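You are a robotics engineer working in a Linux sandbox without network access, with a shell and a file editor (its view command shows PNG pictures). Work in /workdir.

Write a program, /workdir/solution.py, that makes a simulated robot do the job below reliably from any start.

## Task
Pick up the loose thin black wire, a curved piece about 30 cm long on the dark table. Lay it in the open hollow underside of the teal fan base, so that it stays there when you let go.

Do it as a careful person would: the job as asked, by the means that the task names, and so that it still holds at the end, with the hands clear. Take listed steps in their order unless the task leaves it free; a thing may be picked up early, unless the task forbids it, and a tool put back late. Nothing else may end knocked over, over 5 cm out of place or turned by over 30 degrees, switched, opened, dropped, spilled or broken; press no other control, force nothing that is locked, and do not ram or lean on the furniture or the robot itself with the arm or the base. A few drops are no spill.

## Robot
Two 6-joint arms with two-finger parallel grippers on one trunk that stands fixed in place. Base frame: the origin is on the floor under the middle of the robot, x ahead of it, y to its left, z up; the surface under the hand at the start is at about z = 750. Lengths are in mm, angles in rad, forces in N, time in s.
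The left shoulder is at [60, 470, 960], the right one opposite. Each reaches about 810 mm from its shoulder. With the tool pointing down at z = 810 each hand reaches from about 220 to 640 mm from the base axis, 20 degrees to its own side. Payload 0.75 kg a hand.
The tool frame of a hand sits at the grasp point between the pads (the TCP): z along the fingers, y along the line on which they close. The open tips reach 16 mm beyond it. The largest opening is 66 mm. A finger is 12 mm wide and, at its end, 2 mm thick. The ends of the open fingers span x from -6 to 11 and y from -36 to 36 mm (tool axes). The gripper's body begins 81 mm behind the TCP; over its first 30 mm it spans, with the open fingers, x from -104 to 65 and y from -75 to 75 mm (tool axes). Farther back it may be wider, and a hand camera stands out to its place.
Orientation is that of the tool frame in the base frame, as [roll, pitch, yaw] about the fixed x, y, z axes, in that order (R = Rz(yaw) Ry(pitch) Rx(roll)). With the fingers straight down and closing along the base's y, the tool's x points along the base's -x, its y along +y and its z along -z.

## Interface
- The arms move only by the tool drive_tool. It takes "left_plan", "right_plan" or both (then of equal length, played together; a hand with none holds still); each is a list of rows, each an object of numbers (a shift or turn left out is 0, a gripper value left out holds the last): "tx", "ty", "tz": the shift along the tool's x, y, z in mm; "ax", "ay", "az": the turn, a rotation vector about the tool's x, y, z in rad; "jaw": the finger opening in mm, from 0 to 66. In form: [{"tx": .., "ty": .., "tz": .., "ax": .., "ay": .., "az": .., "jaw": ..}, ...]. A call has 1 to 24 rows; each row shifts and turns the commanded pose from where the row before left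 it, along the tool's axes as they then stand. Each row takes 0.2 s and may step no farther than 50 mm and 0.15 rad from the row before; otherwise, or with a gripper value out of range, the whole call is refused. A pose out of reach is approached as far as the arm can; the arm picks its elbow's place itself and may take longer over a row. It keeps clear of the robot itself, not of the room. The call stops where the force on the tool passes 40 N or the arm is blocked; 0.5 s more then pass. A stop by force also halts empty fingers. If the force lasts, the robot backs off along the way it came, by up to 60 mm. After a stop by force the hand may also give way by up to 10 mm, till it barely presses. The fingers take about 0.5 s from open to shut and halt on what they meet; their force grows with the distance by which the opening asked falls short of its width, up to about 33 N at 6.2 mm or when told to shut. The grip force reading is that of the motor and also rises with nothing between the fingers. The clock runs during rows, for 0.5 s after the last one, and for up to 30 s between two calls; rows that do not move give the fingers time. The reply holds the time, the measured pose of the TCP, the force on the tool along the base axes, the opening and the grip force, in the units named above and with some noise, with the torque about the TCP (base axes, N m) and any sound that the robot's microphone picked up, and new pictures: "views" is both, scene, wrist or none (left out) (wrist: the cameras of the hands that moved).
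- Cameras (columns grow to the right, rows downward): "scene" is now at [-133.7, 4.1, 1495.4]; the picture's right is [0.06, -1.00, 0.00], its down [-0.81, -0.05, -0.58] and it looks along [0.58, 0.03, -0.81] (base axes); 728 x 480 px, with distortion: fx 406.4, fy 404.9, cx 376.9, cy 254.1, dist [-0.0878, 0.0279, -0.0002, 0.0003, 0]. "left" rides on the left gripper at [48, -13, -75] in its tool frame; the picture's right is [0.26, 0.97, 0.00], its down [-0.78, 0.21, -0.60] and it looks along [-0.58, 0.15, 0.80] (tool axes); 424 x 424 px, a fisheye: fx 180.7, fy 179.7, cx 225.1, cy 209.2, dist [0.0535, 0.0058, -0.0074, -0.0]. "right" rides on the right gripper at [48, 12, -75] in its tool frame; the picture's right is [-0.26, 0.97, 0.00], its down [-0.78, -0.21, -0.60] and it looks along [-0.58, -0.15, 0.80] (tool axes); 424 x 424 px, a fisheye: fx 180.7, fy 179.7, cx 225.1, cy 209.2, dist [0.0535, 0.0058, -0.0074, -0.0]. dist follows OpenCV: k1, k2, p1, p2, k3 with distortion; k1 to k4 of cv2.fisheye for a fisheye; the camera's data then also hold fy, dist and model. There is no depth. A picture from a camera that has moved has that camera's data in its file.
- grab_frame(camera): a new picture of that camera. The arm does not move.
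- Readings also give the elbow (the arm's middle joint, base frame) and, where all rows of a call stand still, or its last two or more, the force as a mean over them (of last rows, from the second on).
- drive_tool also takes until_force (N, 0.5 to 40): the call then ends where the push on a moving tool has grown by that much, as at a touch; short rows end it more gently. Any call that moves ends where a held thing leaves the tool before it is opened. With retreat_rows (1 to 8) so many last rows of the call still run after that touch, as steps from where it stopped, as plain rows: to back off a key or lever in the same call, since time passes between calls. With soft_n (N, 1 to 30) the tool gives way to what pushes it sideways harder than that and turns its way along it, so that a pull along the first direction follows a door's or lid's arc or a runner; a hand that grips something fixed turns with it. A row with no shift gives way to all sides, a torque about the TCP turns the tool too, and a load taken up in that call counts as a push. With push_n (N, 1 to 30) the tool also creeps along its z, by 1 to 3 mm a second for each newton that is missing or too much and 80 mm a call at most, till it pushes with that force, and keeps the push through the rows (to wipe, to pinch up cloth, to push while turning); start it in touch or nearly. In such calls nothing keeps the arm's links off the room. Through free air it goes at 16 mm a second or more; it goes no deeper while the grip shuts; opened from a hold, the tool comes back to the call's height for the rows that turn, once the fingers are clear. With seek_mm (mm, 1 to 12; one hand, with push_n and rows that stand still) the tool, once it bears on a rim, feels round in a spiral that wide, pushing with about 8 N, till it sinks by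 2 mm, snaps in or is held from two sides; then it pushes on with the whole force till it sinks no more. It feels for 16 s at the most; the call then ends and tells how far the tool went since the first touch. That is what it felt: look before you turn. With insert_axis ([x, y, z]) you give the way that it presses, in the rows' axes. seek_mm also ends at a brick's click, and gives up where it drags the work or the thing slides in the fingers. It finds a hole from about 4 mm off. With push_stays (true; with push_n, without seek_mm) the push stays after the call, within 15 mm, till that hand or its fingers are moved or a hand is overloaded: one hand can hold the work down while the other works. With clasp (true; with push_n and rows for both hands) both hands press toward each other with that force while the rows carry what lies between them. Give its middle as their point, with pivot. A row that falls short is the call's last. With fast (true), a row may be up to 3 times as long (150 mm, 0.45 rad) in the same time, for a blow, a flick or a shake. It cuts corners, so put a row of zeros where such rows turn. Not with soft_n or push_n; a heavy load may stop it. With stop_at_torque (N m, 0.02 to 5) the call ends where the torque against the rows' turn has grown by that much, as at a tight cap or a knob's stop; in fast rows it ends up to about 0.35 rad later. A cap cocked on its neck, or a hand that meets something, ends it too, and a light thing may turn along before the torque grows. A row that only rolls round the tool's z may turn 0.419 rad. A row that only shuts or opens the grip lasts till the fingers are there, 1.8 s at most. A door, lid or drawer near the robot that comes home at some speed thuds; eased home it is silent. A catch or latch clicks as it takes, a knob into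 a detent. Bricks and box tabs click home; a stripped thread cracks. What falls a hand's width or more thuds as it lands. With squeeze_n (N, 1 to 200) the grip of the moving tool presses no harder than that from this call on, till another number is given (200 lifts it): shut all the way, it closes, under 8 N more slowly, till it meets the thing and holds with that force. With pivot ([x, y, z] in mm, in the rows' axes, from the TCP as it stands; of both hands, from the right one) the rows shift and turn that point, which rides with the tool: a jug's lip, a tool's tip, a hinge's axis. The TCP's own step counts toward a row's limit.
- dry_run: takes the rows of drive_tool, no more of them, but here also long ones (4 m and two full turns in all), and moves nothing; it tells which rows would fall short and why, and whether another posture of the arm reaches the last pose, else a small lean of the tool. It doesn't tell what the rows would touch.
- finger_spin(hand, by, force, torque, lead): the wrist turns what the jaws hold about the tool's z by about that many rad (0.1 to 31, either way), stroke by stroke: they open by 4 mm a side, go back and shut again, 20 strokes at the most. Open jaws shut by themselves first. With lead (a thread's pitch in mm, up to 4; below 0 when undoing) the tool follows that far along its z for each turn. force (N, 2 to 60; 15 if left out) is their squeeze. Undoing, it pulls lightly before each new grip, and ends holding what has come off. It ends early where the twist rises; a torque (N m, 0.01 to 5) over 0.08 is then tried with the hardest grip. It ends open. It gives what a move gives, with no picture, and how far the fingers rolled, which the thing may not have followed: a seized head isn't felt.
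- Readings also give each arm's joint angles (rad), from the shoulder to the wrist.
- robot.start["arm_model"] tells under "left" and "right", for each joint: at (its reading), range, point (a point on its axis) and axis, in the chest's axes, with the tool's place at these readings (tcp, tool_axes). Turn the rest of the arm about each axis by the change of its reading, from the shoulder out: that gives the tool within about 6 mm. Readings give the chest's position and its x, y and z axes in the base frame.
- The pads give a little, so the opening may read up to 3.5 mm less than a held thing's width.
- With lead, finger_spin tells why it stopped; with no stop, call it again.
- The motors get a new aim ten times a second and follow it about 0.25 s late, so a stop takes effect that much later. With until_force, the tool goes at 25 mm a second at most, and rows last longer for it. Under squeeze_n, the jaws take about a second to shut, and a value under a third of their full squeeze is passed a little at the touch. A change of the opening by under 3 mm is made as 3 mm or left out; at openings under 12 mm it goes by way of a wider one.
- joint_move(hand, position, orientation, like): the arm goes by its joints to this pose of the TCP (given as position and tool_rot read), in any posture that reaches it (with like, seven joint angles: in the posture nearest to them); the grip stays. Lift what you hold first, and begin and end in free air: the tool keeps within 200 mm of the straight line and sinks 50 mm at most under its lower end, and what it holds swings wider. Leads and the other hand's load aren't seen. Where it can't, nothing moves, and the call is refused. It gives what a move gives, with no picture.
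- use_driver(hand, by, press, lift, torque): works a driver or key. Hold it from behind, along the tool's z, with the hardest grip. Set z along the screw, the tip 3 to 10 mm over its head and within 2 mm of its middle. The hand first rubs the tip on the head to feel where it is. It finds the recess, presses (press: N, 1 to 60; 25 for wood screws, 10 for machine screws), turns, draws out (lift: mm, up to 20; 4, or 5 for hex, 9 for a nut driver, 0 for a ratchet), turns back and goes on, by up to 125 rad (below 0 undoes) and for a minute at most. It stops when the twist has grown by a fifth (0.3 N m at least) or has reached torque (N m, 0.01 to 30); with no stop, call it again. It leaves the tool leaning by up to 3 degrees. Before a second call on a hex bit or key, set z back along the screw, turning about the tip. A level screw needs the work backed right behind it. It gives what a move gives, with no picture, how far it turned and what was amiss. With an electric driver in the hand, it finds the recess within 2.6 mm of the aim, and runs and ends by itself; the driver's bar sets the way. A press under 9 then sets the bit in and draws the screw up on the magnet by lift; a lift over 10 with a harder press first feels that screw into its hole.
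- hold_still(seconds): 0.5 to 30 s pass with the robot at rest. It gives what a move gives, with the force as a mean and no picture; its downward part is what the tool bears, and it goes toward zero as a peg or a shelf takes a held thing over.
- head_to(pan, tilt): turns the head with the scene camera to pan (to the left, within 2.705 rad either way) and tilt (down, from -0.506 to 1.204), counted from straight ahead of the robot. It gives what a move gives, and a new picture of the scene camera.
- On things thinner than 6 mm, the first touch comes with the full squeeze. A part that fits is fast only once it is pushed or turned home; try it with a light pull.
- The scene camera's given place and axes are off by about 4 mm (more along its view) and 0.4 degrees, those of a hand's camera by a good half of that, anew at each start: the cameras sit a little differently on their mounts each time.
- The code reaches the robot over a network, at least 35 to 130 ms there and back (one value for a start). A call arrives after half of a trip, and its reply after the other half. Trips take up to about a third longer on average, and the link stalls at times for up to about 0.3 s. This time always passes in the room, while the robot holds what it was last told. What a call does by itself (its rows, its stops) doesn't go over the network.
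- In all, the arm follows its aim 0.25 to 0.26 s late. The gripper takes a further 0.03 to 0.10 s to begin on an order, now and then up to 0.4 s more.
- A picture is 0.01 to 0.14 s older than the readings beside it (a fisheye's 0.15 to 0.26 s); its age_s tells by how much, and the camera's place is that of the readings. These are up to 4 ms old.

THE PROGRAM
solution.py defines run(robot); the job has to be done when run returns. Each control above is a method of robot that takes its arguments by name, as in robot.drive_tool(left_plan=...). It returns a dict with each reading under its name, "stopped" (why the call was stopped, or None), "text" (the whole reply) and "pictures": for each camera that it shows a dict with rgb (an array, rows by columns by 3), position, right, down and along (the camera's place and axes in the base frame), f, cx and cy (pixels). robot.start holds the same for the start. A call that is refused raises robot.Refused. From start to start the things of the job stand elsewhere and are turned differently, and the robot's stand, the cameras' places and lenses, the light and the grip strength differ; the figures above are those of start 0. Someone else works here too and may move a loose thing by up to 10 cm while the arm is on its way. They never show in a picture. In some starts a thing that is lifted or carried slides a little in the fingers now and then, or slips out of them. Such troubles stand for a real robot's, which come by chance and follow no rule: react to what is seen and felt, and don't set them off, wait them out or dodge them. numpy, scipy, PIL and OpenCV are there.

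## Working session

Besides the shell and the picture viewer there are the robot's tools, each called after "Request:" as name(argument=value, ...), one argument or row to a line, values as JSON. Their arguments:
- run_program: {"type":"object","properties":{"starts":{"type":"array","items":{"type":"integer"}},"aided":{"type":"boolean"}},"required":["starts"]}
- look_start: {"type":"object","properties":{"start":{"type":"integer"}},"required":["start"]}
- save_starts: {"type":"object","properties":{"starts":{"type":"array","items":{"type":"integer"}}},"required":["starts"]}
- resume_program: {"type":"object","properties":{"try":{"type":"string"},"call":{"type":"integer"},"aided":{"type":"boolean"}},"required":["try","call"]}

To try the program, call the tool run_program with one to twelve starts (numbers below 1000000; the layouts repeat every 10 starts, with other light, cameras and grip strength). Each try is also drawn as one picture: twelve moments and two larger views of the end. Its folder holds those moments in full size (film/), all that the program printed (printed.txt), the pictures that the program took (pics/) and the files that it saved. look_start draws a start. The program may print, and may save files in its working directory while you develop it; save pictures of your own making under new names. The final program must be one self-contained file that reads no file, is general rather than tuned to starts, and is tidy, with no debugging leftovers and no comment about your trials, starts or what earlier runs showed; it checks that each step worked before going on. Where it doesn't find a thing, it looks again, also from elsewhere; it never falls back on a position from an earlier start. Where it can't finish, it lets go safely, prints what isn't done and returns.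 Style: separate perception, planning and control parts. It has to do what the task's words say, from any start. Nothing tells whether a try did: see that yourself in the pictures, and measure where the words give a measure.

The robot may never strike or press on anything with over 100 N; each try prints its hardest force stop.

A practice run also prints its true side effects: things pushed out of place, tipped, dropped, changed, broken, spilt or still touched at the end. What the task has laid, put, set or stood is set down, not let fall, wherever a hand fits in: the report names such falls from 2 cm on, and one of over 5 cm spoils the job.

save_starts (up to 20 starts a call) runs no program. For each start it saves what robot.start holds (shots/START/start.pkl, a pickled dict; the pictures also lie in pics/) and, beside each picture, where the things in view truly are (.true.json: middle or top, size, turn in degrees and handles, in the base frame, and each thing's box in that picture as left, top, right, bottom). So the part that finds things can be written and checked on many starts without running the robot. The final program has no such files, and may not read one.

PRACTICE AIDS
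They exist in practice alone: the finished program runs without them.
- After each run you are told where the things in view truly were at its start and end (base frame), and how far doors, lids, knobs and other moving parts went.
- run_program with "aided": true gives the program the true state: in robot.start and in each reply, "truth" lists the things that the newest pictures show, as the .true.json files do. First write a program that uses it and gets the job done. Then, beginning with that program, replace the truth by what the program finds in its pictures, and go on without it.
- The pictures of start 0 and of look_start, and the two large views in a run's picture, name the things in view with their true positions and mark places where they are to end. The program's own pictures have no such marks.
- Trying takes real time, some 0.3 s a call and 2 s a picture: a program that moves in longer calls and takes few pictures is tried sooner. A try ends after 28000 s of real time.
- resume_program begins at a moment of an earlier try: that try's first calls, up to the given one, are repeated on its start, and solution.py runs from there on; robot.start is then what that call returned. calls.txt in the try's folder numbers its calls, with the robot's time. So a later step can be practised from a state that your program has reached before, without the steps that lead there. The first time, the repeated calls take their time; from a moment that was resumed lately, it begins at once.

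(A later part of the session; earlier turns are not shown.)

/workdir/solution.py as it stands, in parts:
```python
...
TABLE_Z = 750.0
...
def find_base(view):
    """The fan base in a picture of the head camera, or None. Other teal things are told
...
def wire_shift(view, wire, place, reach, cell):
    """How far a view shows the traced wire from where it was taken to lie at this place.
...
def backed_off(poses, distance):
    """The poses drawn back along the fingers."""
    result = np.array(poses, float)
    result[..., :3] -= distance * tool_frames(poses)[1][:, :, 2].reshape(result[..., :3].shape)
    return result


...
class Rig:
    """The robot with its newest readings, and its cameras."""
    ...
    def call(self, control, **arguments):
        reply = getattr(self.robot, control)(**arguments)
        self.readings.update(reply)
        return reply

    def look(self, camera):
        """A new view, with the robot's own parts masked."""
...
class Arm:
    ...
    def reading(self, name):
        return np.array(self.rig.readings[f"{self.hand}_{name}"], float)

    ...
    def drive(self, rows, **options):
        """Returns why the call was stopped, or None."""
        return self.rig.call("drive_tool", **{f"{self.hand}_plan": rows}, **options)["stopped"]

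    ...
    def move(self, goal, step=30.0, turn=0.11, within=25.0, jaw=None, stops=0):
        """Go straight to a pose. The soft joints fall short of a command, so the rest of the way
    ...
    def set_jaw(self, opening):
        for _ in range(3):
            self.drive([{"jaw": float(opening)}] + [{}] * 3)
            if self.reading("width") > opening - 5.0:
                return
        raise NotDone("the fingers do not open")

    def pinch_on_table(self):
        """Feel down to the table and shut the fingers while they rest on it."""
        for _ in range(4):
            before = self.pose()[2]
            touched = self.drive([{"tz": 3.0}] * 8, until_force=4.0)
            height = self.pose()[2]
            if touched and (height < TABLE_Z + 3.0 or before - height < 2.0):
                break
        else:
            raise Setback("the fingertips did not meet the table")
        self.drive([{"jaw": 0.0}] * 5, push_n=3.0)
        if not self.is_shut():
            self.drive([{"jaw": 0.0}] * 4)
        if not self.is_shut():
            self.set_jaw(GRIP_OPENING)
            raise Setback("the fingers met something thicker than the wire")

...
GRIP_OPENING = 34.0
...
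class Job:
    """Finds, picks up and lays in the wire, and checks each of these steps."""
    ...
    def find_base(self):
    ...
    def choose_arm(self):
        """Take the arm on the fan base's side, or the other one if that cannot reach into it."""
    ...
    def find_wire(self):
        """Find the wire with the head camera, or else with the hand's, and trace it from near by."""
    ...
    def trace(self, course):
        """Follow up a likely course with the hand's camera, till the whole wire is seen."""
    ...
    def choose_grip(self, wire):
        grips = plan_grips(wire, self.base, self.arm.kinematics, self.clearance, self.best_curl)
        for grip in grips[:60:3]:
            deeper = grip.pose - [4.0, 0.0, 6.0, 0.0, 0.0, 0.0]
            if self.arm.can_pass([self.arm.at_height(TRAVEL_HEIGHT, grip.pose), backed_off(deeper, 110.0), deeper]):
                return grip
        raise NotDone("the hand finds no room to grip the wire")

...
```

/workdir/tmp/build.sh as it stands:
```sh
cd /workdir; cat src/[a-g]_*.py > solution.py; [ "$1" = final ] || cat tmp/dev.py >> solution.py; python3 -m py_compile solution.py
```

View /workdir/tmp/m.png

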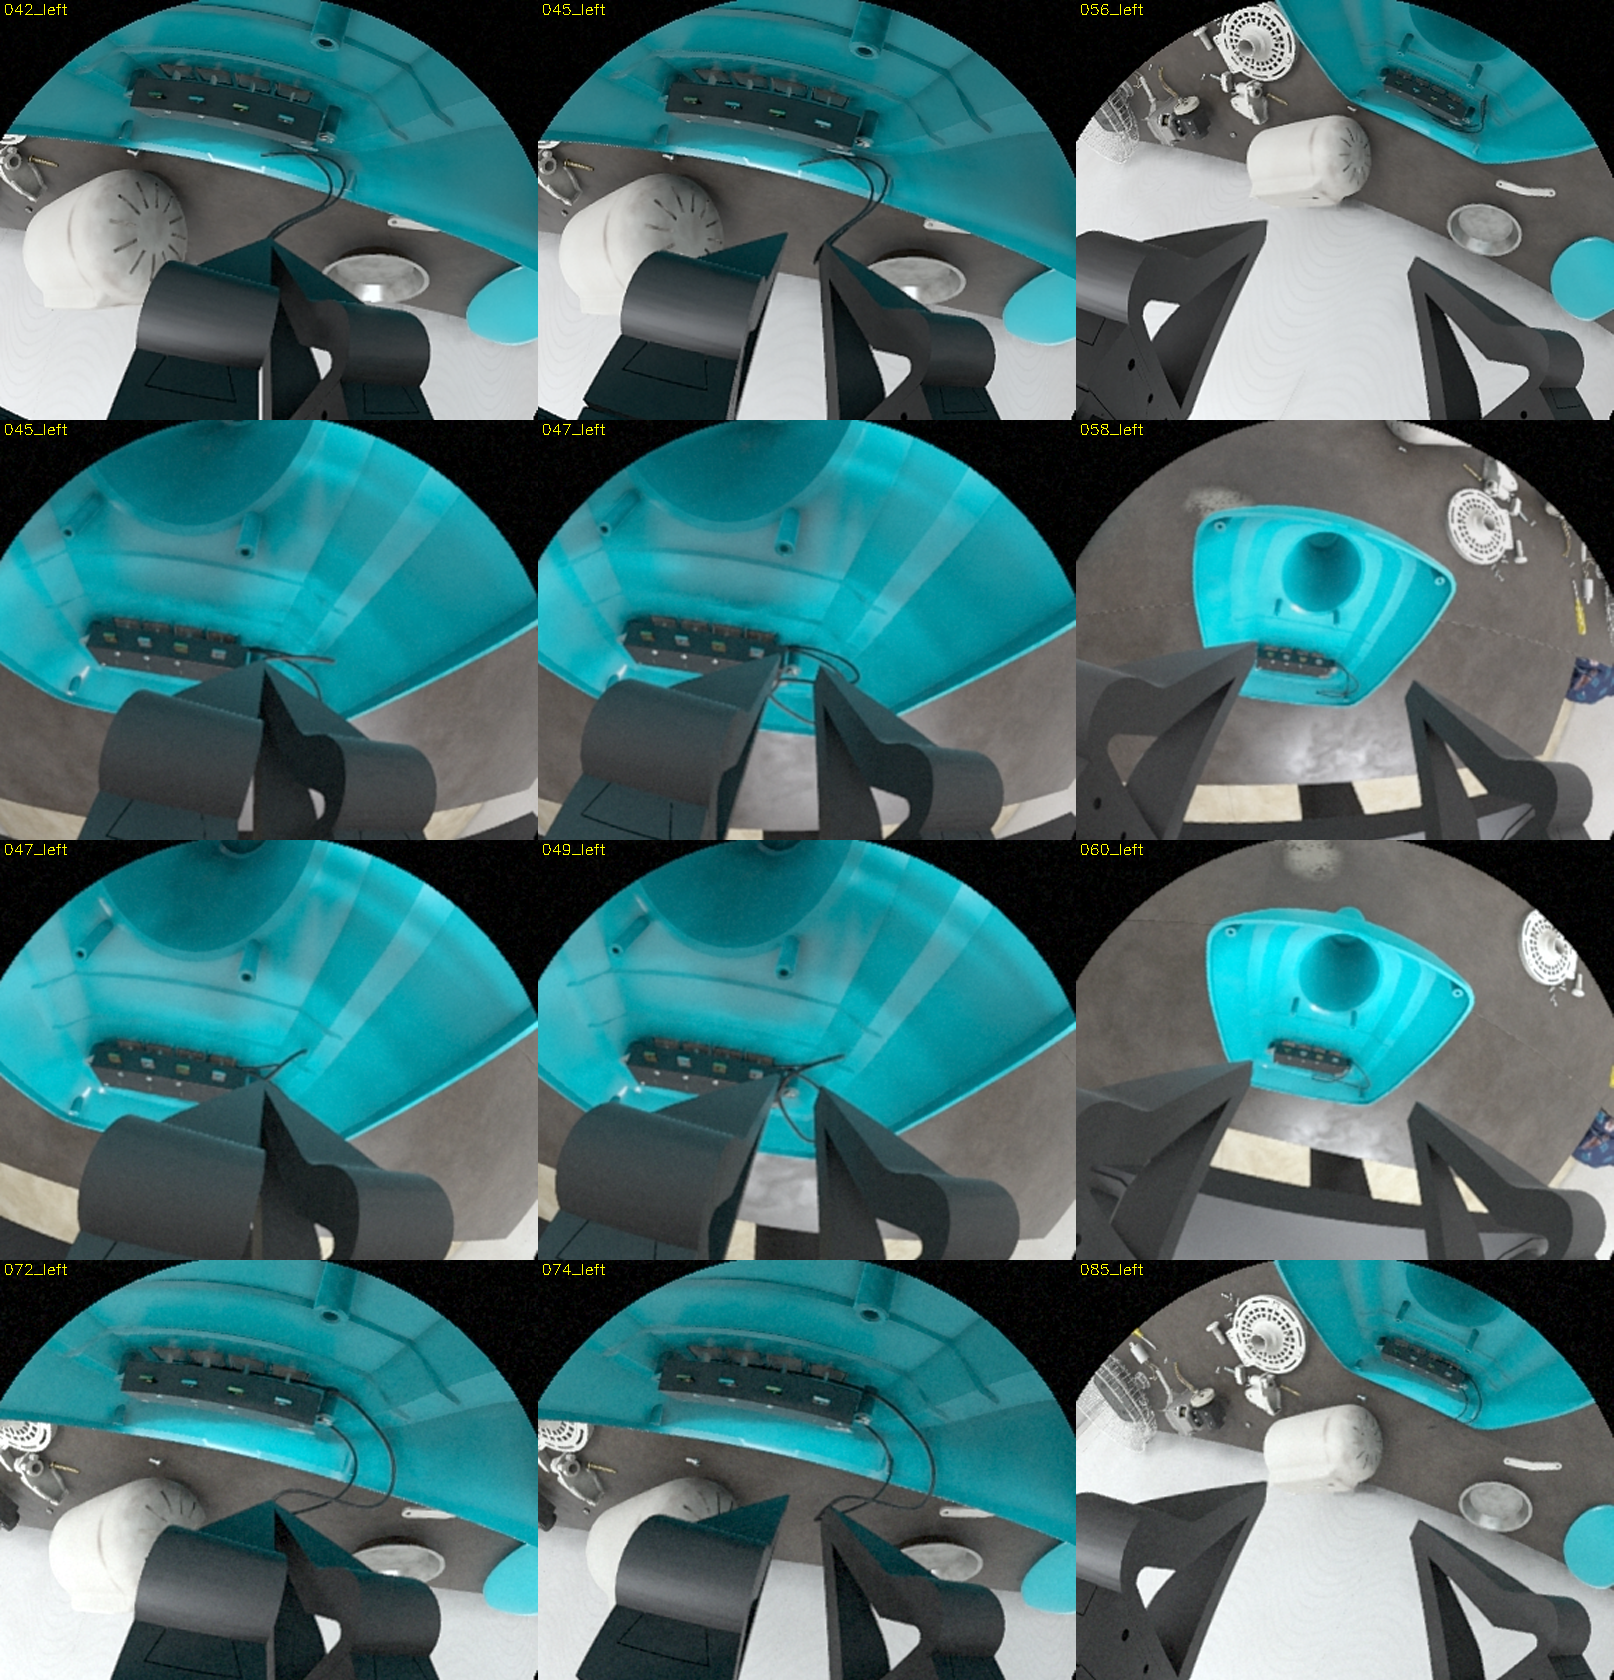

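View /workdir/tmp/m2.png

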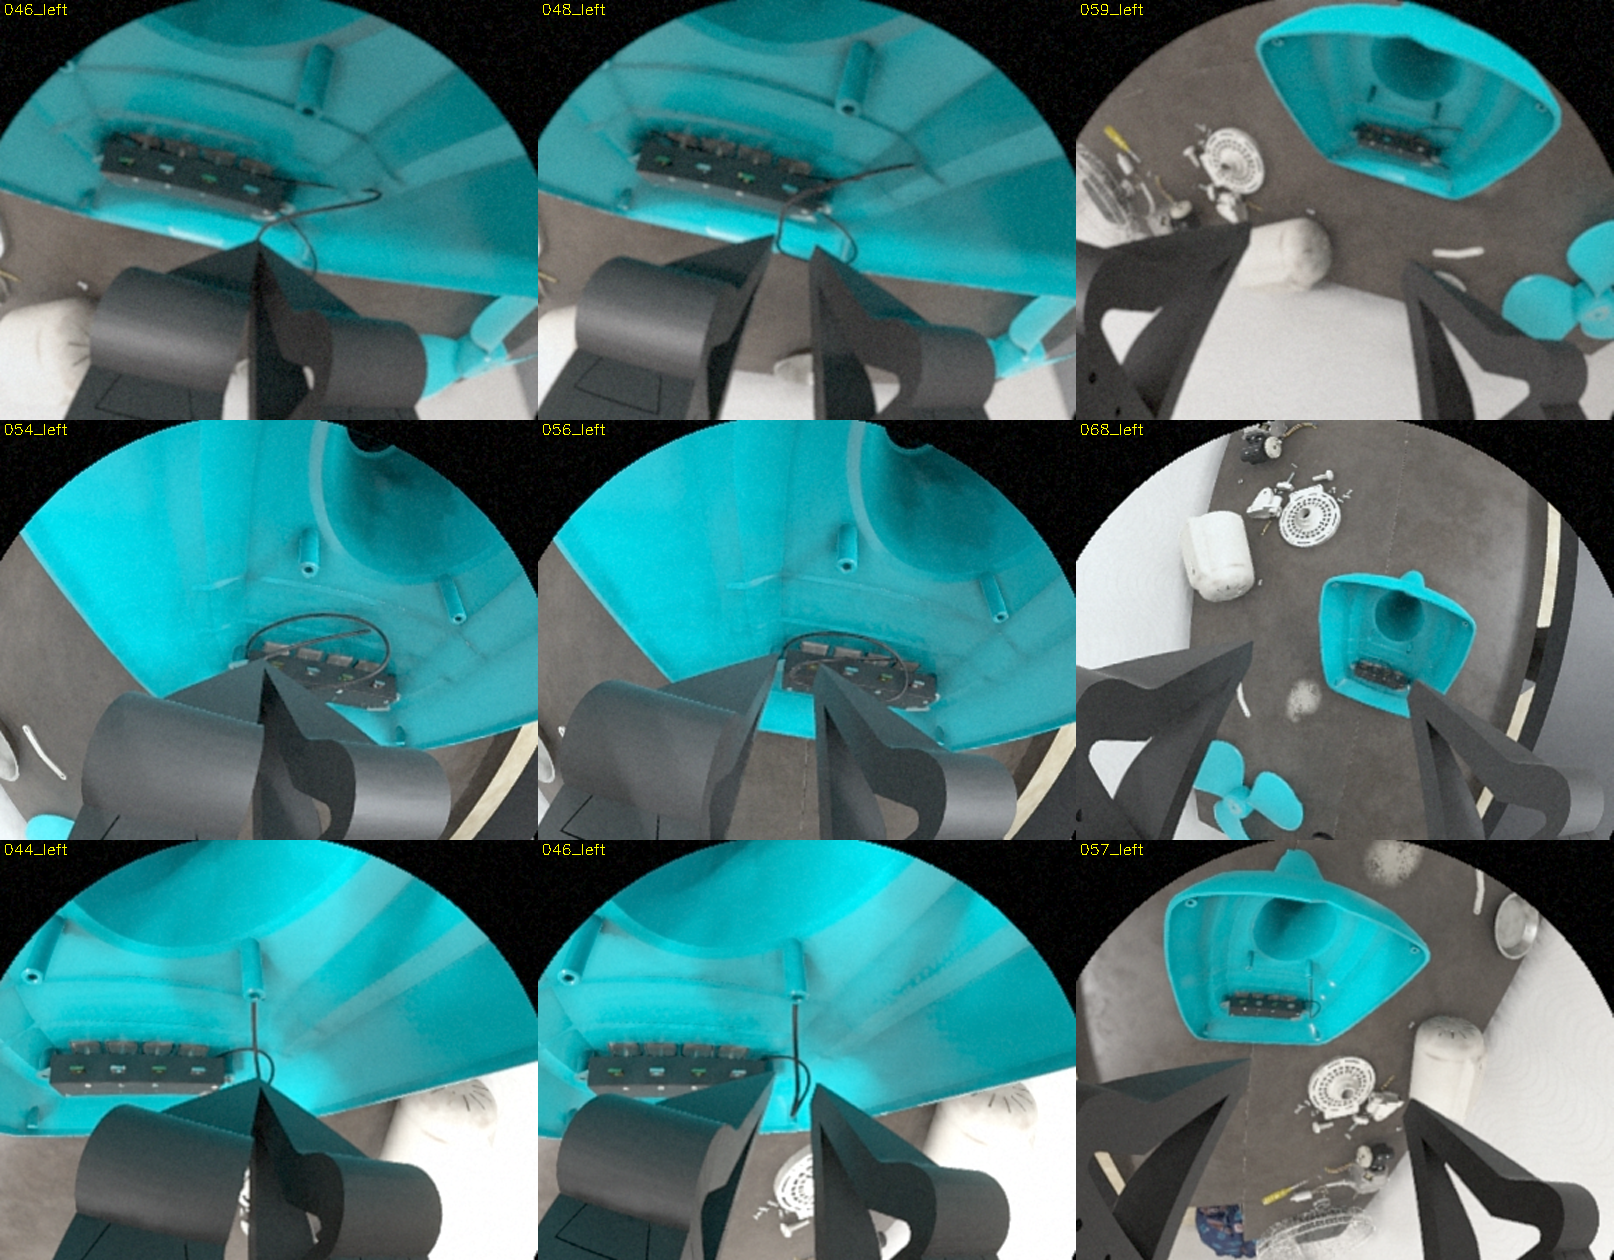

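```bash
cd /workdir; for d in runs/009_start0 runs/009_start3 runs/010_start*; do echo "== $d"; grep -h TRUE $d/log.txt $d/printed.txt 2>/dev/null| tail -5 | sed 's/base.*//; s/.*local//' | cut -c1-140; done; head -c 1500 runs/012_start19/calls.txt; grep -n "" runs/012_start19/calls.txt | sed -n 17,46p | cut -c1-120
```

```text
== runs/009_start0
 [56, 6, 144] [[72, -1, 147], [59, 48, 70], [59, 48, 70], [40, -1, 155]] 221.0 
 [107, -16, 39] [[119, 56, 24], [119, 56, 24], [75, -52, 42], [123, -37, 45]] 90.0 
 [103, -13, 30] [[128, 51, 32], [128, 51, 32], [75, -45, 37], [87, -48, 21]] 70.0 
 [103, -13, 30] [[128, 51, 32], [128, 51, 32], [75, -45, 37], [87, -48, 21]] 70.0 
 [103, -13, 30] [[128, 51, 32], [128, 51, 32], [75, -45, 37], [87, -48, 21]] 70.0 
== runs/009_start3
 [50, -17, 145] [[43, 0, 216], [45, -50, 84], [45, -50, 84], [47, 1, 162]] 222.0 
 [85, -25, 42] [[74, 33, 40], [83, -77, 49], [96, -77, 55], [77, 32, 31]] 73.0 
 [89, -22, 39] [[64, -55, 44], [111, -71, 35], [79, 31, 29], [74, 32, 40]] 73.0 
 [90, -21, 37] [[65, -55, 44], [111, -71, 32], [105, -3, 63], [74, 32, 41]] 69.0 
 [90, -21, 37] [[65, -55, 44], [111, -71, 32], [105, -3, 63], [74, 32, 41]] 69.0 
== runs/010_start1
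 [45, -2, 137] [[4, 34, 182], [52, -18, 187], [76, -3, 19], [16, 37, 192]] 226.0 
 [56, -14, 61] [[16, -46, 85], [77, -33, 59], [95, 3, 3], [23, 16, 74]] 86.0 
 [61, -15, 54] [[21, -51, 81], [75, -38, 52], [96, 3, 1], [30, 15, 70]] 82.0 
 [61, -15, 54] [[21, -51, 81], [75, -38, 52], [96, 3, 1], [30, 15, 70]] 82.0 
 [61, -15, 54] [[21, -51, 81], [75, -38, 52], [96, 3, 1], [30, 15, 70]] 82.0 
== runs/010_start2
 [50, -16, 145] [[28, 20, 158], [56, -39, 87], [85, -19, 22], [30, 23, 176]] 226.0 
 [69, -21, 52] [[24, -38, 76], [62, -65, 51], [106, 1, 8], [76, 23, 38]] 78.0 
 [70, -17, 52] [[27, -38, 73], [62, -65, 51], [108, -1, 10], [74, 27, 44]] 79.0 
 [70, -13, 51] [[29, -35, 71], [64, -66, 49], [111, -4, 11], [74, 32, 53]] 80.0 
 [70, -13, 51] [[29, -35, 71], [64, -66, 49], [111, -4, 11], [74, 32, 53]] 80.0 
== runs/010_start4
 [-305, 30, 1] [[-268, 178, 1], [-268, 178, 1], [-325, -53, 1], [-245, -54, 1]] 2.0 
 [-305, 30, 1] [[-268, 178, 1], [-268, 178, 1], [-325, -53, 1], [-245, -54, 1]] 2.0 
 [-305, 30, 1] [[-268, 178, 1], [-268, 178, 1], [-325, -53, 1], [-245, -54, 1]] 2.0 
 [-305, 30, 1] [[-268, 178, 1], [-268, 178, 1], [-325, -53, 1], [-245, -54, 1]] 2.0 
 [-305, 30, 1] [[-268, 178, 1], [-268, 178, 1], [-325, -53, 1], [-245, -54, 1]] 2.0 
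== runs/010_start5
 [51, -3, 147] [[31, -41, 70], [72, -10, 80], [71, -4, 121], [36, 11, 146]] 224.0 
 [86, 11, 41] [[74, -57, 37], [74, -57, 37], [98, 44, 47], [70, 43, 46]] 75.0 
 [80, 6, 36] [[58, 31, 46], [71, -57, 36], [111, 3, 7], [85, 43, 43]] 56.0 
 [80, 6, 36] [[58, 31, 46], [71, -57, 36], [111, 3, 7], [85, 43, 43]] 56.0 
 [80, 6, 36] [[58, 31, 46], [71, -57, 36], [111, 3, 7], [85, 43, 43]] 56.0 
== runs/010_start6
 [49, 8, 155] [[85, 40, 64], [85, 40, 64], [22, 15, 103], [31, 7, 183]] 234.0 
 [53, -14, 46] [[83, -38, 25], [70, 44, 38], [-34, -18, 17], [66, -53, 42]] 72.0 
 [54, -13, 44] [[84, -30, 23], [70, 44, 38], [-18, -26, 1], [70, -53, 41]] 73.0 
 [50, -16, 44] [[84, -33, 24], [70, 45, 38], [-26, -29, 1], [69, -53, 40]] 72.0 
 [50, -16, 44] [[84, -33, 24], [70, 45, 38], [-26, -29, 1], [69, -53, 40]] 72.0 
== runs/010_start7
 [48, 4, 151] [[77, -27, 78], [77, -27, 78], [52, 21, 157], [31, -6, 157]] 228.0 
 [67, 14, 56] [[92, -38, 57], [113, 28, 1], [55, 58, 56], [28, 8, 82]] 96.0 
 [67, 15, 47] [[80, -39, 56], [113, 28, 1], [56, 48, 53], [32, 10, 69]] 69.0 
 [67, 15, 47] [[80, -39, 56], [113, 28, 1], [56, 48, 53], [32, 10, 69]] 69.0 
 [67, 15, 47] [[80, -39, 56], [113, 28, 1], [56, 48, 53], [32, 10, 69]] 69.0 
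== runs/010_start8
 [43, 3, 148] [[21, 43, 80], [25, -14, 75], [30, -17, 101], [65, 10, 148]] 222.0 
 [86, -7, 46] [[104, 63, 42], [62, -50, 44], [72, -52, 34], [104, 63, 42]] 75.0 
 [99, -6, 33] [[123, 52, 13], [78, -46, 42], [85, -47, 30], [123, 52, 13]] 55.0 
 [99, -6, 33] [[123, 52, 13], [78, -46, 42], [85, -47, 30], [123, 52, 13]] 55.0 
 [99, -6, 33] [[123, 52, 13], [78, -46, 42], [85, -47, 30], [123, 52, 13]] 55.0 
== runs/010_start9
 [-24, 32, 126] [[69, -7, 229], [-53, 61, 63], [-48, 6, 1], [69, -7, 229]] 229.0 
 [-5, 17, 117] [[102, -5, 76], [-62, 29, 120], [-62, 29, 126], [102, -5, 76]] 179.0 
 [-8, 19, 111] [[67, 6, 39], [-49, 39, 121], [-49, 39, 127], [67, 6, 39]] 180.0 
 [-8, 19, 111] [[67, 6, 39], [-47, 41, 122], [-47, 40, 130], [67, 6, 39]] 180.0 
 [-8, 19, 111] [[67, 6, 39], [-47, 41, 122], [-47, 40, 130], [67, 6, 39]] 180.0 
1 1.3 s head_to
2 1.4 s grab_frame
3 7.4 s head_to
4 7.5 s grab_frame
5 9.8 s drive_tool
6 11.3 s drive_tool
7 11.4 s grab_frame
8 11.8 s dry_run
9 11.9 s dry_run
10 13.5 s drive_tool
11 15.9 s drive_tool
12 17.3 s drive_tool
13 17.4 s grab_frame
14 19.4 s drive_tool
15 19.5 s grab_frame
16 20.8 s drive_tool
17 20.9 s grab_frame
18 21.8 s drive_tool
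19 23.6 s drive_tool
20 26.6 s drive_tool
21 28.8 s drive_tool
22 31.8 s drive_tool
23 31.8 s grab_frame
24 37.9 s drive_tool
25 40.2 s drive_tool
26 40.3 s grab_frame
27 42.7 s drive_tool
28 42.8 s grab_frame
29 44.7 s drive_tool
30 46.5 s drive_tool
31 48.1 s drive_tool
32 50.0 s drive_tool
33 51.8 s drive_tool
34 53.6 s drive_tool
35 53.7 s grab_frame
36 55.3 s drive_tool
37 55.4 s grab_frame
38 57.0 s drive_tool
39 58.4 s drive_tool
40 60.0 s drive_tool
41 61.4 s drive_tool
42 62.8 s drive_tool
43 64.2 s drive_tool
44 65.5 s drive_tool
45 67.1 s drive_tool
46 67.2 s grab_frame
47 68.6 s drive_tool
48 71.2 s drive_tool
49 71.3 s grab_frame
17:17 20.9 s grab_frame
18:18 21.8 s drive_tool
19:19 23.6 s drive_tool
20:20 26.6 s drive_tool
21:21 28.8 s drive_tool
22:22 31.8 s drive_tool
23:23 31.8 s grab_frame
24:24 37.9 s drive_tool
25:25 40.2 s drive_tool
26:26 40.3 s grab_frame
27:27 42.7 s drive_tool
28:28 42.8 s grab_frame
29:29 44.7 s drive_tool
30:30 46.5 s drive_tool
31:31 48.1 s drive_tool
32:32 50.0 s drive_tool
33:33 51.8 s drive_tool
34:34 53.6 s drive_tool
35:35 53.7 s grab_frame
36:36 55.3 s drive_tool
37:37 55.4 s grab_frame
38:38 57.0 s drive_tool
39:39 58.4 s drive_tool
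40:40 60.0 s drive_tool
41:41 61.4 s drive_tool
42:42 62.8 s drive_tool
43:43 64.2 s drive_tool
44:44 65.5 s drive_tool
45:45 67.1 s drive_tool
46:46 67.2 s grab_frame
```

```bash
cd /workdir; cat > tmp/exp1.py <<'EOF'

def run(robot):
    job=Job(robot); job.find_base(); job.choose_arm(); arm=job.arm; rig=job.rig
    wire=job.find_wire()
    def top():
        r=rig.call('grab_frame',camera=arm.hand)
        t=[t for t in r.get('truth') or [] if t['name']=='black wire']
        return t[0]['top_z']-750 if t else None
    V={'A':(0.0,200),'B':(1.0,200),'C':(0.0,5),'D':(1.6,200)}
    order='ABCDABCD'
    k=int(job.base.x)%4
    for name in order[k:]+order[:k]:
        jaw,sq=V[name]
        try:
            grip=job.choose_grip(wire)
            pose=grip.pose.copy()
            arm.move(backed_off(pose,130.),jaw=GRIP_OPENING)
            for distance, cell in ((60.0, 0.9), (20.0, 0.7)):
                arm.move(backed_off(pose, distance), step=15.0, within=6.0)
                shift = wire_shift(rig.look(arm.hand), wire, pose[:3], 85.0, cell)
                if shift is not None:
                    wire = wire._replace(line=wire.line + shift); pose[:3] += shift
            arm.move(backed_off(pose, 12.0), step=8.0, within=5.0)
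            for _ in range(4):
                before = arm.pose()[2]
                touched = arm.drive([{"tz": 3.0}] * 8, until_force=4.0)
                height = arm.pose()[2]
                if touched and (height < TABLE_Z + 3.0 or before - height < 2.0): break
            arm.drive([{"jaw": jaw}] * 8, push_n=3.0, squeeze_n=sq)
            w,g=arm.reading('width'),arm.reading('grip_force')
            arm.move(backed_off(pose, 45.0), step=10.0)
            h1=top()
            arm.set_jaw(16.0)
            h2=top()
            _print('EXP',name,'w',w,'g',g,'held',h1,'after open',h2)
            if h2 and h2>25:
                arm.set_jaw(50.0); h3=top()
                arm.move(backed_off(pose, 12.0), step=8.0, within=5.0); arm.move(backed_off(pose, 45.0), step=10.0); h4=top()
                _print('    wide',h3,'down-up',h4)
                if h4 and h4>25:
                    arm.drive([{'tz':-30},{'tz':30},{'tz':-30},{'tz':30}]); _print('    shake',top())
            arm.set_jaw(66.0)
            new=job.trace(wire.line)
            wire=new or wire
        except (Setback,NotDone) as e:
            _print('EXP',name,'setback',e)
EOF
sh tmp/build.sh; cat tmp/exp1.py >> solution.py
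```

```text
(no output)
```

Request:
run_program(
  starts=[19,16,11,12],
  aided=true,
)

```text
start 19: the program ran to its end; ended at 252 s after 196 calls; force stops 0; side effects: none; picture: runs/013_start19/film.png
truly, at the start (base frame, mm): black wire middle [250.0, 283.0, 751.0]; fan base middle [516.0, 193.0, 785.0], turned 3.0 degrees; yellow screwdriver middle [574.0, -368.0, 758.0], turned -51.0 degrees; capacitor middle [619.0, -392.0, 761.0], turned -14.0 degrees; guard nut middle [703.0, -475.0, 757.0], turned -90.0 degrees; rear guard middle [704.0, -637.0, 815.0], turned -90.0 degrees; pliers middle [321.0, 692.0, 758.0], turned 0.0 degrees; bottom plate middle [721.0, -592.0, 798.0], turned -83.0 degrees; insulating tape middle [490.0, 660.0, 759.0], turned -90.0 degrees; front guard middle [704.0, -637.0, 786.0], turned -90.0 degrees
truly, at the end (base frame, mm): black wire middle [225.0, 417.0, 751.0]; fan base middle [516.0, 193.0, 785.0], turned 3.0 degrees; pliers middle [321.0, 692.0, 758.0], turned 0.0 degrees; yellow screwdriver middle [574.0, -368.0, 758.0], turned -51.0 degrees; capacitor middle [619.0, -392.0, 761.0], turned -14.0 degrees; guard nut middle [703.0, -475.0, 757.0], turned -90.0 degrees; rear guard middle [704.0, -637.0, 815.0], turned -90.0 degrees; bottom plate middle [721.0, -592.0, 798.0], turned -83.0 degrees; front guard middle [704.0, -637.0, 786.0], turned -90.0 degrees
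truly, parts that move: high key slides from 0 (shut) to 6 (open) mm: -0 at the start, -0 to -0 on the way, -0 at the end; off key slides from 0 (shut) to 6 (open) mm: -0 at the start, -0 to -0 on the way, -0 at the end; low key slides from 0 (shut) to 6 (open) mm: -0 at the start, -0 to -0 on the way, -0 at the end; medium key slides from 0 (shut) to 6 (open) mm: -0 at the start, -0 to -0 on the way, -0 at the end
EXP D w 1.3 g 0.7 held 35.0 after open 2.0
EXP A w 0.0 g 22.4 held 36.0 after open 2.0
EXP B w 0.0 g 23.4 held 38.0 after open 39.0
    wide 3.0 down-up 3.0
EXP C w 0.0 g 17.2 held 3.0 after open 3.0
EXP D w 1.7 g 0.1 held 3.0 after open 3.0
EXP A w 0.0 g 20.9 held 39.0 after open 3.0
EXP B w 0.0 g 24.5 held 41.0 after open 3.0
EXP C w 0.0 g 16.6 held 40.0 after open 39.0
    wide 40.0 down-up 39.0
    shake 45.0

start 16: the program ran to its end; ended at 261 s after 183 calls; force stops 0; side effects: none; picture: runs/013_start16/film.png
truly, at the start (base frame, mm): black wire middle [250.0, 183.0, 751.0]; fan base middle [476.0, 138.0, 785.0], turned -7.0 degrees
truly, at the end (base frame, mm): black wire middle [236.0, 218.0, 751.0]; fan base middle [476.0, 138.0, 785.0], turned -7.0 degrees; speed switch middle [562.0, 124.0, 789.0], turned -7.0 degrees; high key middle [545.0, 98.0, 770.0], slid to -0.0 (shut 0.0, open 6.0); yellow screwdriver middle [574.0, -468.0, 758.0], turned -51.0 degrees; capacitor middle [619.0, -492.0, 761.0], turned -14.0 degrees; pliers middle [321.0, 592.0, 758.0], turned 0.0 degrees; insulating tape middle [490.0, 560.0, 759.0], turned -90.0 degrees; swing link middle [728.0, 246.0, 751.0], turned -65.0 degrees
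truly, parts that move: off key slides from 0 (shut) to 6 (open) mm: -0 at the start, -0 to -0 on the way, -0 at the end; high key slides from 0 (shut) to 6 (open) mm: -0 at the start, -0 to -0 on the way, -0 at the end
EXP A w 0.0 g 24.3 held 33.0 after open 2.0
EXP B w 0.0 g 25.1 held 34.0 after open 2.0
EXP C w 0.0 g 19.5 held 35.0 after open 2.0
EXP D w 1.6 g 2.2 held 37.0 after open 2.0
EXP A w 0.0 g 25.4 held 37.0 after open 2.0
EXP B w 0.0 g 25.9 held 36.0 after open 2.0
EXP C w 8.7 g 3.6 held 41.0 after open 2.0
EXP D w 2.5 g 1.9 held 39.0 after open 2.0

start 11: the program ran to its end; ended at 373 s after 251 calls; force stops 0; side effects: none; picture: runs/013_start11/film.png
truly, at the start (base frame, mm): black wire middle [300.0, 183.0, 751.0]; fan base middle [535.0, 103.0, 785.0], turned 172.0 degrees; speed switch middle [449.0, 119.0, 789.0], turned 172.0 degrees
truly, at the end (base frame, mm): black wire middle [317.0, 97.0, 754.0]; fan base middle [535.0, 103.0, 785.0], turned 172.0 degrees; switch screw middle [443.0, 70.0, 783.0], turned 172.0 degrees; speed switch middle [449.0, 119.0, 789.0], turned 172.0 degrees; yellow screwdriver middle [624.0, -468.0, 758.0], turned -51.0 degrees; capacitor middle [669.0, -492.0, 761.0], turned -14.0 degrees
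EXP C w 0.0 g 26.7 held 32.0 after open 32.0
    wide 32.0 down-up 33.0
    shake 48.0
EXP D w 2.1 g 0.1 held 39.0 after open 16.0
EXP A w 0.0 g 30.8 held 50.0 after open 16.0
EXP B w 0.0 g 25.9 held 26.0 after open 16.0
EXP C w 0.6 g 26.7 held 49.0 after open 16.0
EXP D setback the left arm was stopped (stopped in row 3 (left hand): the held thing left the tool; the commanded pose is now the measured one)
EXP A w 0.4 g 32.9 held 37.0 after open 15.0
EXP B w 0.6 g 33.9 held 40.0 after open 14.0

start 12: the program ran to its end; ended at 319 s after 234 calls; force stops 0; side effects: black wire is still touched; picture: runs/013_start12/film.png
truly, at the start (base frame, mm): black wire middle [300.0, 233.0, 751.0]; fan base middle [474.0, 188.0, 785.0], turned -176.0 degrees; speed switch middle [387.0, 186.0, 789.0], turned -176.0 degrees; yellow screwdriver middle [624.0, -418.0, 758.0], turned -51.0 degrees; capacitor middle [669.0, -442.0, 761.0], turned -14.0 degrees; pliers middle [371.0, 642.0, 758.0], turned 0.0 degrees; capacitor lead middle [728.0, -436.0, 755.0]
truly, at the end (base frame, mm): black wire middle [249.0, 165.0, 838.0]; fan base middle [474.0, 188.0, 785.0], turned -176.0 degrees; speed switch middle [387.0, 186.0, 789.0], turned -176.0 degrees; yellow screwdriver middle [624.0, -418.0, 758.0], turned -51.0 degrees; capacitor middle [669.0, -442.0, 761.0], turned -14.0 degrees
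EXP B w 0.0 g 21.6 held 32.0 after open 2.0
EXP C w 0.4 g 26.0 held 33.0 after open 2.0
EXP D w 1.5 g 1.0 held 36.0 after open 2.0
EXP A w 0.0 g 18.7 held 36.0 after open 2.0
EXP B w 0.0 g 20.8 held 34.0 after open 34.0
    wide 34.0 down-up 33.0
    shake 45.0
EXP C w 1.9 g 5.9 held 41.0 after open 43.0
    wide 43.0 down-up 43.0
    shake 56.0
EXP D w 1.9 g 1.8 held 43.0 after open 47.0
    wide 46.0 down-up 45.0
    shake 58.0
EXP A w 0.0 g 25.2 held 42.0 after open 44.0
    wide 44.0 down-up 44.0
    shake 57.0
```

```bash
cd /workdir; python3 - <<'EOF'
s=open('tmp/exp1.py').read()
s=s.replace("V={'A':(0.0,200),'B':(1.0,200),'C':(0.0,5),'D':(1.6,200)}","V={'A':(1.1,200),'B':(1.2,200),'C':(1.3,200),'D':(1.45,200)}")
s=s.replace(", push_n=3.0, squeeze_n=sq)",", push_n=3.0)")
s=s.replace("""            h1=top()
""","""            h1=top(); w1,g1=arm.reading('width'),arm.reading('grip_force')
            arm.move(backed_off(pose, 230.0), step=25.0); hh=top(); arm.move(backed_off(pose, 45.0), step=20.0); hh=(hh,top())
""").replace("'held',h1,","'lifted',w1,g1,'held',h1,hh,").replace("_print('EXP',name,'w'","_print('EXP',jaw,'w'").replace("order='ABCDABCD'","order='ABCDAB'")
open('tmp/exp1.py','w').write(s)
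EOF
sh tmp/build.sh; cat tmp/exp1.py >> solution.py
```

```text
(no output)
```

Request:
run_program(
  starts=[19,13,11,12],
  aided=true,
)

```text
start 19: the program ran to its end; ended at 297 s after 224 calls; force stops 0; side effects: none; picture: runs/014_start19/film.png
truly, at the start (base frame, mm): black wire middle [250.0, 283.0, 751.0]; fan base middle [516.0, 193.0, 785.0], turned 3.0 degrees; yellow screwdriver middle [574.0, -368.0, 758.0], turned -51.0 degrees; capacitor middle [619.0, -392.0, 761.0], turned -14.0 degrees; guard nut middle [703.0, -475.0, 757.0], turned -90.0 degrees; rear guard middle [704.0, -637.0, 815.0], turned -90.0 degrees; pliers middle [321.0, 692.0, 758.0], turned 0.0 degrees; bottom plate middle [721.0, -592.0, 798.0], turned -83.0 degrees; insulating tape middle [490.0, 660.0, 759.0], turned -90.0 degrees; front guard middle [704.0, -637.0, 786.0], turned -90.0 degrees
truly, at the end (base frame, mm): black wire middle [303.0, 293.0, 753.0]; fan base middle [516.0, 193.0, 785.0], turned 3.0 degrees; yellow screwdriver middle [574.0, -368.0, 758.0], turned -51.0 degrees; high key middle [591.0, 165.0, 770.0], slid to -0.0 (shut 0.0, open 6.0); insulating tape middle [490.0, 660.0, 759.0], turned -90.0 degrees; pliers middle [321.0, 692.0, 758.0], turned 0.0 degrees; capacitor middle [619.0, -392.0, 761.0], turned -14.0 degrees; swing link middle [728.0, 346.0, 751.0], turned -65.0 degrees; guard nut middle [703.0, -475.0, 757.0], turned -90.0 degrees; rear guard middle [704.0, -637.0, 815.0], turned -90.0 degrees; bottom plate middle [721.0, -592.0, 798.0], turned -83.0 degrees; fan propeller middle [714.0, 598.0, 776.0], turned -50.0 degrees; front guard middle [704.0, -637.0, 786.0], turned -90.0 degrees
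truly, parts that move: high key slides from 0 (shut) to 6 (open) mm: -0 at the start, -0 to -0 on the way, -0 at the end; off key slides from 0 (shut) to 6 (open) mm: -0 at the start, -0 to -0 on the way, -0 at the end; low key slides from 0 (shut) to 6 (open) mm: -0 at the start, -0 to -0 on the way, -0 at the end; medium key slides from 0 (shut) to 6 (open) mm: -0 at the start, -0 to -0 on the way, -0 at the end
EXP 1.45 w 1.3 g 0.8 lifted 1.7 0.8 held 34.0 (226.0, 56.0) after open 16.0
EXP 1.1 w 0.0 g 29.7 lifted 0.0 29.1 held 41.0 (239.0, 67.0) after open 18.0
EXP 1.2 w 0.0 g 26.1 lifted 0.0 26.9 held 53.0 (247.0, 77.0) after open 18.0
EXP 1.1 w 0.0 g 22.7 lifted 0.0 22.6 held 34.0 (227.0, 54.0) after open 57.0
    wide 59.0 down-up 54.0
    shake 18.0
EXP 1.2 w 0.0 g 23.9 lifted 0.0 23.3 held 17.0 (17.0, 17.0) after open 17.0
EXP 1.3 w 1.3 g 0.7 lifted 1.7 1.4 held 40.0 (236.0, 62.0) after open 14.0

start 13: the program ran to its end; ended at 294 s after 225 calls; force stops 0; side effects: none; picture: runs/014_start13/film.png
truly, at the start (base frame, mm): black wire middle [300.0, 183.0, 751.0]; fan base middle [547.0, 141.0, 785.0], turned -176.0 degrees; speed switch middle [460.0, 138.0, 789.0], turned -176.0 degrees; pliers middle [371.0, 592.0, 758.0], turned 0.0 degrees; insulating tape middle [540.0, 560.0, 759.0], turned -90.0 degrees
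truly, at the end (base frame, mm): black wire middle [381.0, 165.0, 763.0]; fan base middle [547.0, 141.0, 785.0], turned -176.0 degrees; speed switch middle [460.0, 138.0, 789.0], turned -176.0 degrees; switch screw middle [463.0, 90.0, 783.0], turned -176.0 degrees; yellow screwdriver middle [624.0, -468.0, 758.0], turned -51.0 degrees; insulating tape middle [540.0, 560.0, 759.0], turned -90.0 degrees; pliers middle [371.0, 592.0, 758.0], turned 0.0 degrees; capacitor middle [669.0, -492.0, 761.0], turned -14.0 degrees; front cover middle [678.0, -144.0, 765.0], turned -74.0 degrees
EXP 1.1 w 0.0 g 26.2 lifted 0.0 26.3 held 27.0 (229.0, 64.0) after open 27.0
    wide 27.0 down-up 18.0
EXP 1.2 w 0.0 g 27.7 lifted 0.0 26.6 held 46.0 (249.0, 87.0) after open 20.0
EXP 1.3 w 1.7 g 0.4 lifted 1.7 0.8 held 28.0 (230.0, 65.0) after open 20.0
EXP 1.45 w 1.3 g 1.5 lifted 1.7 1.6 held 37.0 (238.0, 74.0) after open 33.0
    wide 33.0 down-up 33.0
    shake 33.0
EXP 1.1 w 0.0 g 26.4 lifted 0.0 26.7 held 27.0 (229.0, 45.0) after open 48.0
    wide 32.0 down-up 32.0
    shake 32.0
EXP 1.2 w 0.0 g 26.4 lifted 0.0 26.1 held 39.0 (236.0, 73.0) after open 37.0
    wide 37.0 down-up 37.0
    shake 37.0

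start 11: the program ran to its end; ended at 204 s after 151 calls; force stops 0; side effects: black wire on the floor; picture: runs/014_start11/film.png
truly, at the start (base frame, mm): black wire middle [300.0, 183.0, 751.0]; fan base middle [535.0, 103.0, 785.0], turned 172.0 degrees; speed switch middle [449.0, 119.0, 789.0], turned 172.0 degrees
truly, at the end (base frame, mm): fan base middle [535.0, 103.0, 785.0], turned 172.0 degrees; speed switch middle [449.0, 119.0, 789.0], turned 172.0 degrees; yellow screwdriver middle [624.0, -468.0, 758.0], turned -51.0 degrees; pliers middle [371.0, 592.0, 758.0], turned 0.0 degrees; insulating tape middle [540.0, 560.0, 759.0], turned -90.0 degrees; swing link middle [778.0, 246.0, 751.0], turned -65.0 degrees; capacitor middle [669.0, -492.0, 761.0], turned -14.0 degrees
EXP 1.3 w 2.5 g 1.8 lifted 2.1 0.1 held 2.0 (2.0, 2.0) after open 2.0
EXP 1.45 w 1.5 g 2.0 lifted 1.5 1.4 held 32.0 (230.0, 62.0) after open -697.0
EXP 1.1 w 0.0 g 25.9 lifted 0.0 25.8 held -744.0 (-744.0, -744.0) after open -744.0
EXP 1.2 w 0.0 g 25.8 lifted 0.0 25.5 held -744.0 (-744.0, -744.0) after open -744.0
EXP 1.1 w 0.0 g 25.7 lifted 0.0 25.7 held -744.0 (-744.0, -744.0) after open -744.0
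EXP 1.2 w 0.0 g 22.8 lifted 0.0 22.2 held -744.0 (-744.0, -744.0) after open -744.0

start 12: the program ran to its end; ended at 332 s after 229 calls; force stops 0; side effects: none; picture: runs/014_start12/film.png
truly, at the start (base frame, mm): black wire middle [300.0, 233.0, 751.0]; fan base middle [474.0, 188.0, 785.0], turned -176.0 degrees; speed switch middle [387.0, 186.0, 789.0], turned -176.0 degrees; yellow screwdriver middle [624.0, -418.0, 758.0], turned -51.0 degrees; capacitor middle [669.0, -442.0, 761.0], turned -14.0 degrees; pliers middle [371.0, 642.0, 758.0], turned 0.0 degrees; capacitor lead middle [728.0, -436.0, 755.0]
truly, at the end (base frame, mm): black wire middle [363.0, 38.0, 755.0]; fan base middle [474.0, 188.0, 785.0], turned -176.0 degrees; speed switch middle [387.0, 186.0, 789.0], turned -176.0 degrees; plate screw middle [612.0, -140.0, 752.0], turned -55.0 degrees; plate screw middle [609.0, -149.0, 752.0], turned 171.0 degrees; plate screw middle [622.0, -131.0, 752.0], turned -75.0 degrees; yellow screwdriver middle [624.0, -418.0, 758.0], turned -51.0 degrees; front cover middle [678.0, -94.0, 765.0], turned -74.0 degrees; plate screw middle [639.0, -155.0, 752.0], turned -130.0 degrees; short cover screw middle [647.0, -154.0, 752.0], turned 54.0 degrees; capacitor middle [669.0, -442.0, 761.0], turned -14.0 degrees; swing knob middle [666.0, -185.0, 758.0], turned -95.0 degrees; motor cowl middle [831.0, 4.0, 811.0], turned 29.0 degrees
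truly, parts that move: off key slides from 0 (shut) to 6 (open) mm: -0 at the start, -0 to -0 on the way, -0 at the end; low key slides from 0 (shut) to 6 (open) mm: -0 at the start, -0 to -0 on the way, -0 at the end; medium key slides from 0 (shut) to 6 (open) mm: -0 at the start, -0 to -0 on the way, -0 at the end; high key slides from 0 (shut) to 6 (open) mm: -0 at the start, -0 to -0 on the way, -0 at the end
EXP 1.2 w 0.0 g 20.7 lifted 0.0 20.6 held 32.0 (230.0, 62.0) after open 17.0
EXP 1.3 w 1.5 g 1.6 lifted 1.5 1.1 held 35.0 (230.0, 62.0) after open 12.0
EXP 1.45 w 1.5 g 1.8 lifted 1.5 1.9 held 36.0 (230.0, 59.0) after open 20.0
EXP 1.1 w 0.0 g 20.5 lifted 0.0 20.2 held 37.0 (231.0, 60.0) after open 59.0
    wide 59.0 down-up 32.0
    shake 44.0
EXP 1.2 w 0.0 g 21.0 lifted 0.0 20.6 held 48.0 (234.0, 48.0) after open 46.0
    wide 46.0 down-up 47.0
    shake 66.0
EXP 1.1 w 0.0 g 20.4 lifted 0.0 20.5 held 19.0 (19.0, 19.0) after open 19.0
```

```bash
cd /workdir; grep -n "TRUE" runs/014_start11/log.txt | sed 's/base.*//' | sed -n 12,24p | cut -c1-190; grep -n "w=1\.[0-9]\|w=2\.[0-9]" runs/014_start11/log.txt | cut -c1-150 | head -20; cat > tmp/exp2.py <<'EOF'

def run(robot):
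    rig=Rig(robot); arm=rig.arms['left']
    def rd():
        W=[]
        for _ in range(4):
            rig.call('hold_still',seconds=0.5); W.append((float(arm.reading('width')),float(arm.reading('grip_force'))))
        return f"{np.mean(W,0)[0]:.2f}/{np.mean(W,0)[1]:.1f}", W
    for name,seq in (('direct 1.3',[1.3]),('1.25',[1.25]),('1.21',[1.21]),('via 6',[6,1.3]),('twice',[1.3,1.3]),('1.4 then 1.3',[1.4,1.3])):
        out=[]
        for k in range(6 if name[0] in 'dv' else 3):
            arm.drive([{'jaw':34.0}]*4)
            for j in seq: arm.drive([{'jaw':float(j)}]*6)
            a,W=rd(); out.append(a)
        _print(name,out,W if name[0]=='d' else '')
EOF
sh tmp/build.sh; cat tmp/exp2.py >> solution.py
```

```text
40:TRUE look 12 left [300.0, 185.0, 751.0] local [244, -48, 1] [[198, -192, 1], [198, -192, 1], [267, 33, 1], [188, 42, 1]] 2.0 
42:TRUE look 13 left [300.0, 185.0, 751.0] local [244, -48, 1] [[198, -192, 1], [198, -192, 1], [267, 33, 1], [188, 42, 1]] 2.0 
47:TRUE look 14 left [297.0, 189.0, 762.0] local [248, -52, 12] [[197, -187, 1], [208, -177, 1], [267, 23, 4], [190, 44, 4]] 32.0 
49:TRUE look 15 left [275.0, 190.0, 911.0] local [270, -50, 161] [[251, -95, 91], [257, -93, 117], [291, -20, 160], [243, -17, 86]] 230.0 
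51:TRUE look 16 left [264.0, 194.0, 777.0] local [281, -52, 27] [[250, -74, 4], [296, -107, 20], [319, -20, 19], [236, -26, 16]] 62.0 
53:TRUE look 17 left [188.0, 173.0, 28.0] local [353, -21, -722] [[288, -18, -733], [396, -54, -731], [404, -43, -709], [316, 9, -701]] -697.0 
58:TRUE look 18 left [186.0, 166.0, 2.0] local [354, -14, -748] [[267, -9, -747], [400, -59, -749], [418, -34, -748], [311, 31, -749]] -744.0 
63:TRUE look 19 left [186.0, 166.0, 2.0] local [354, -14, -748] [[267, -9, -747], [400, -59, -749], [418, -34, -748], [311, 31, -749]] -744.0 
65:TRUE look 20 left [186.0, 166.0, 2.0] local [354, -14, -748] [[267, -9, -747], [400, -59, -749], [418, -34, -748], [311, 31, -749]] -744.0 
71:TRUE look 21 left [186.0, 166.0, 2.0] local [354, -14, -748] [[267, -9, -747], [400, -59, -749], [418, -34, -748], [311, 31, -749]] -744.0 
73:TRUE look 22 left [186.0, 166.0, 2.0] local [354, -14, -748] [[267, -9, -747], [400, -59, -749], [418, -34, -748], [311, 31, -749]] -744.0 
75:TRUE look 23 left [186.0, 166.0, 2.0] local [354, -14, -748] [[267, -9, -747], [400, -59, -749], [418, -34, -748], [311, 31, -749]] -744.0 
77:TRUE look 24 left [186.0, 166.0, 2.0] local [354, -14, -748] [[267, -9, -747], [400, -59, -749], [418, -34, -748], [311, 31, -749]] -744.0 
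18:  t=30.7 l n=8 [281.95, 194.93, 750.2, 0.0, -0.0, 0.96] F=[-1.8, 2.5, 11.5] w=2.5 g=1.8  
19:  t=32.3 l n=5 [276.9, 200.85, 780.71, 0.02, -0.03, 0.96] F=[-1.7, 2.9, -9.7] w=2.1 g=0.1  
21:  t=34.6 l n=8 [282.04, 194.91, 978.0, -0.0, -0.0, 0.95] F=[0.3, 0.8, -9.0] w=2.1 g=0.2  
23:  t=37.2 l n=10 [287.37, 186.42, 812.41, -0.02, 0.03, 0.95] F=[3.3, -3.4, 6.6] w=2.1 g=0.2  
45:  t=64.3 l n=8 [279.08, 201.11, 750.3, 0.0, -0.0, 0.99] F=[0.1, 0.0, 13.5] w=1.5 g=2.0  
46:  t=65.9 l n=5 [274.03, 206.92, 780.81, 0.02, -0.03, 0.99] F=[-1.1, 1.5, -9.1] w=1.5 g=1.4  
48:  t=68.2 l n=8 [278.68, 199.79, 977.6, -0.0, 0.0, 0.99] F=[0.9, 0.7, -9.0] w=1.5 g=1.5  
50:  t=70.9 l n=10 [283.67, 192.88, 811.01, -0.02, 0.03, 0.99] F=[2.5, -2.3, 6.0] w=1.5 g=1.8  
```

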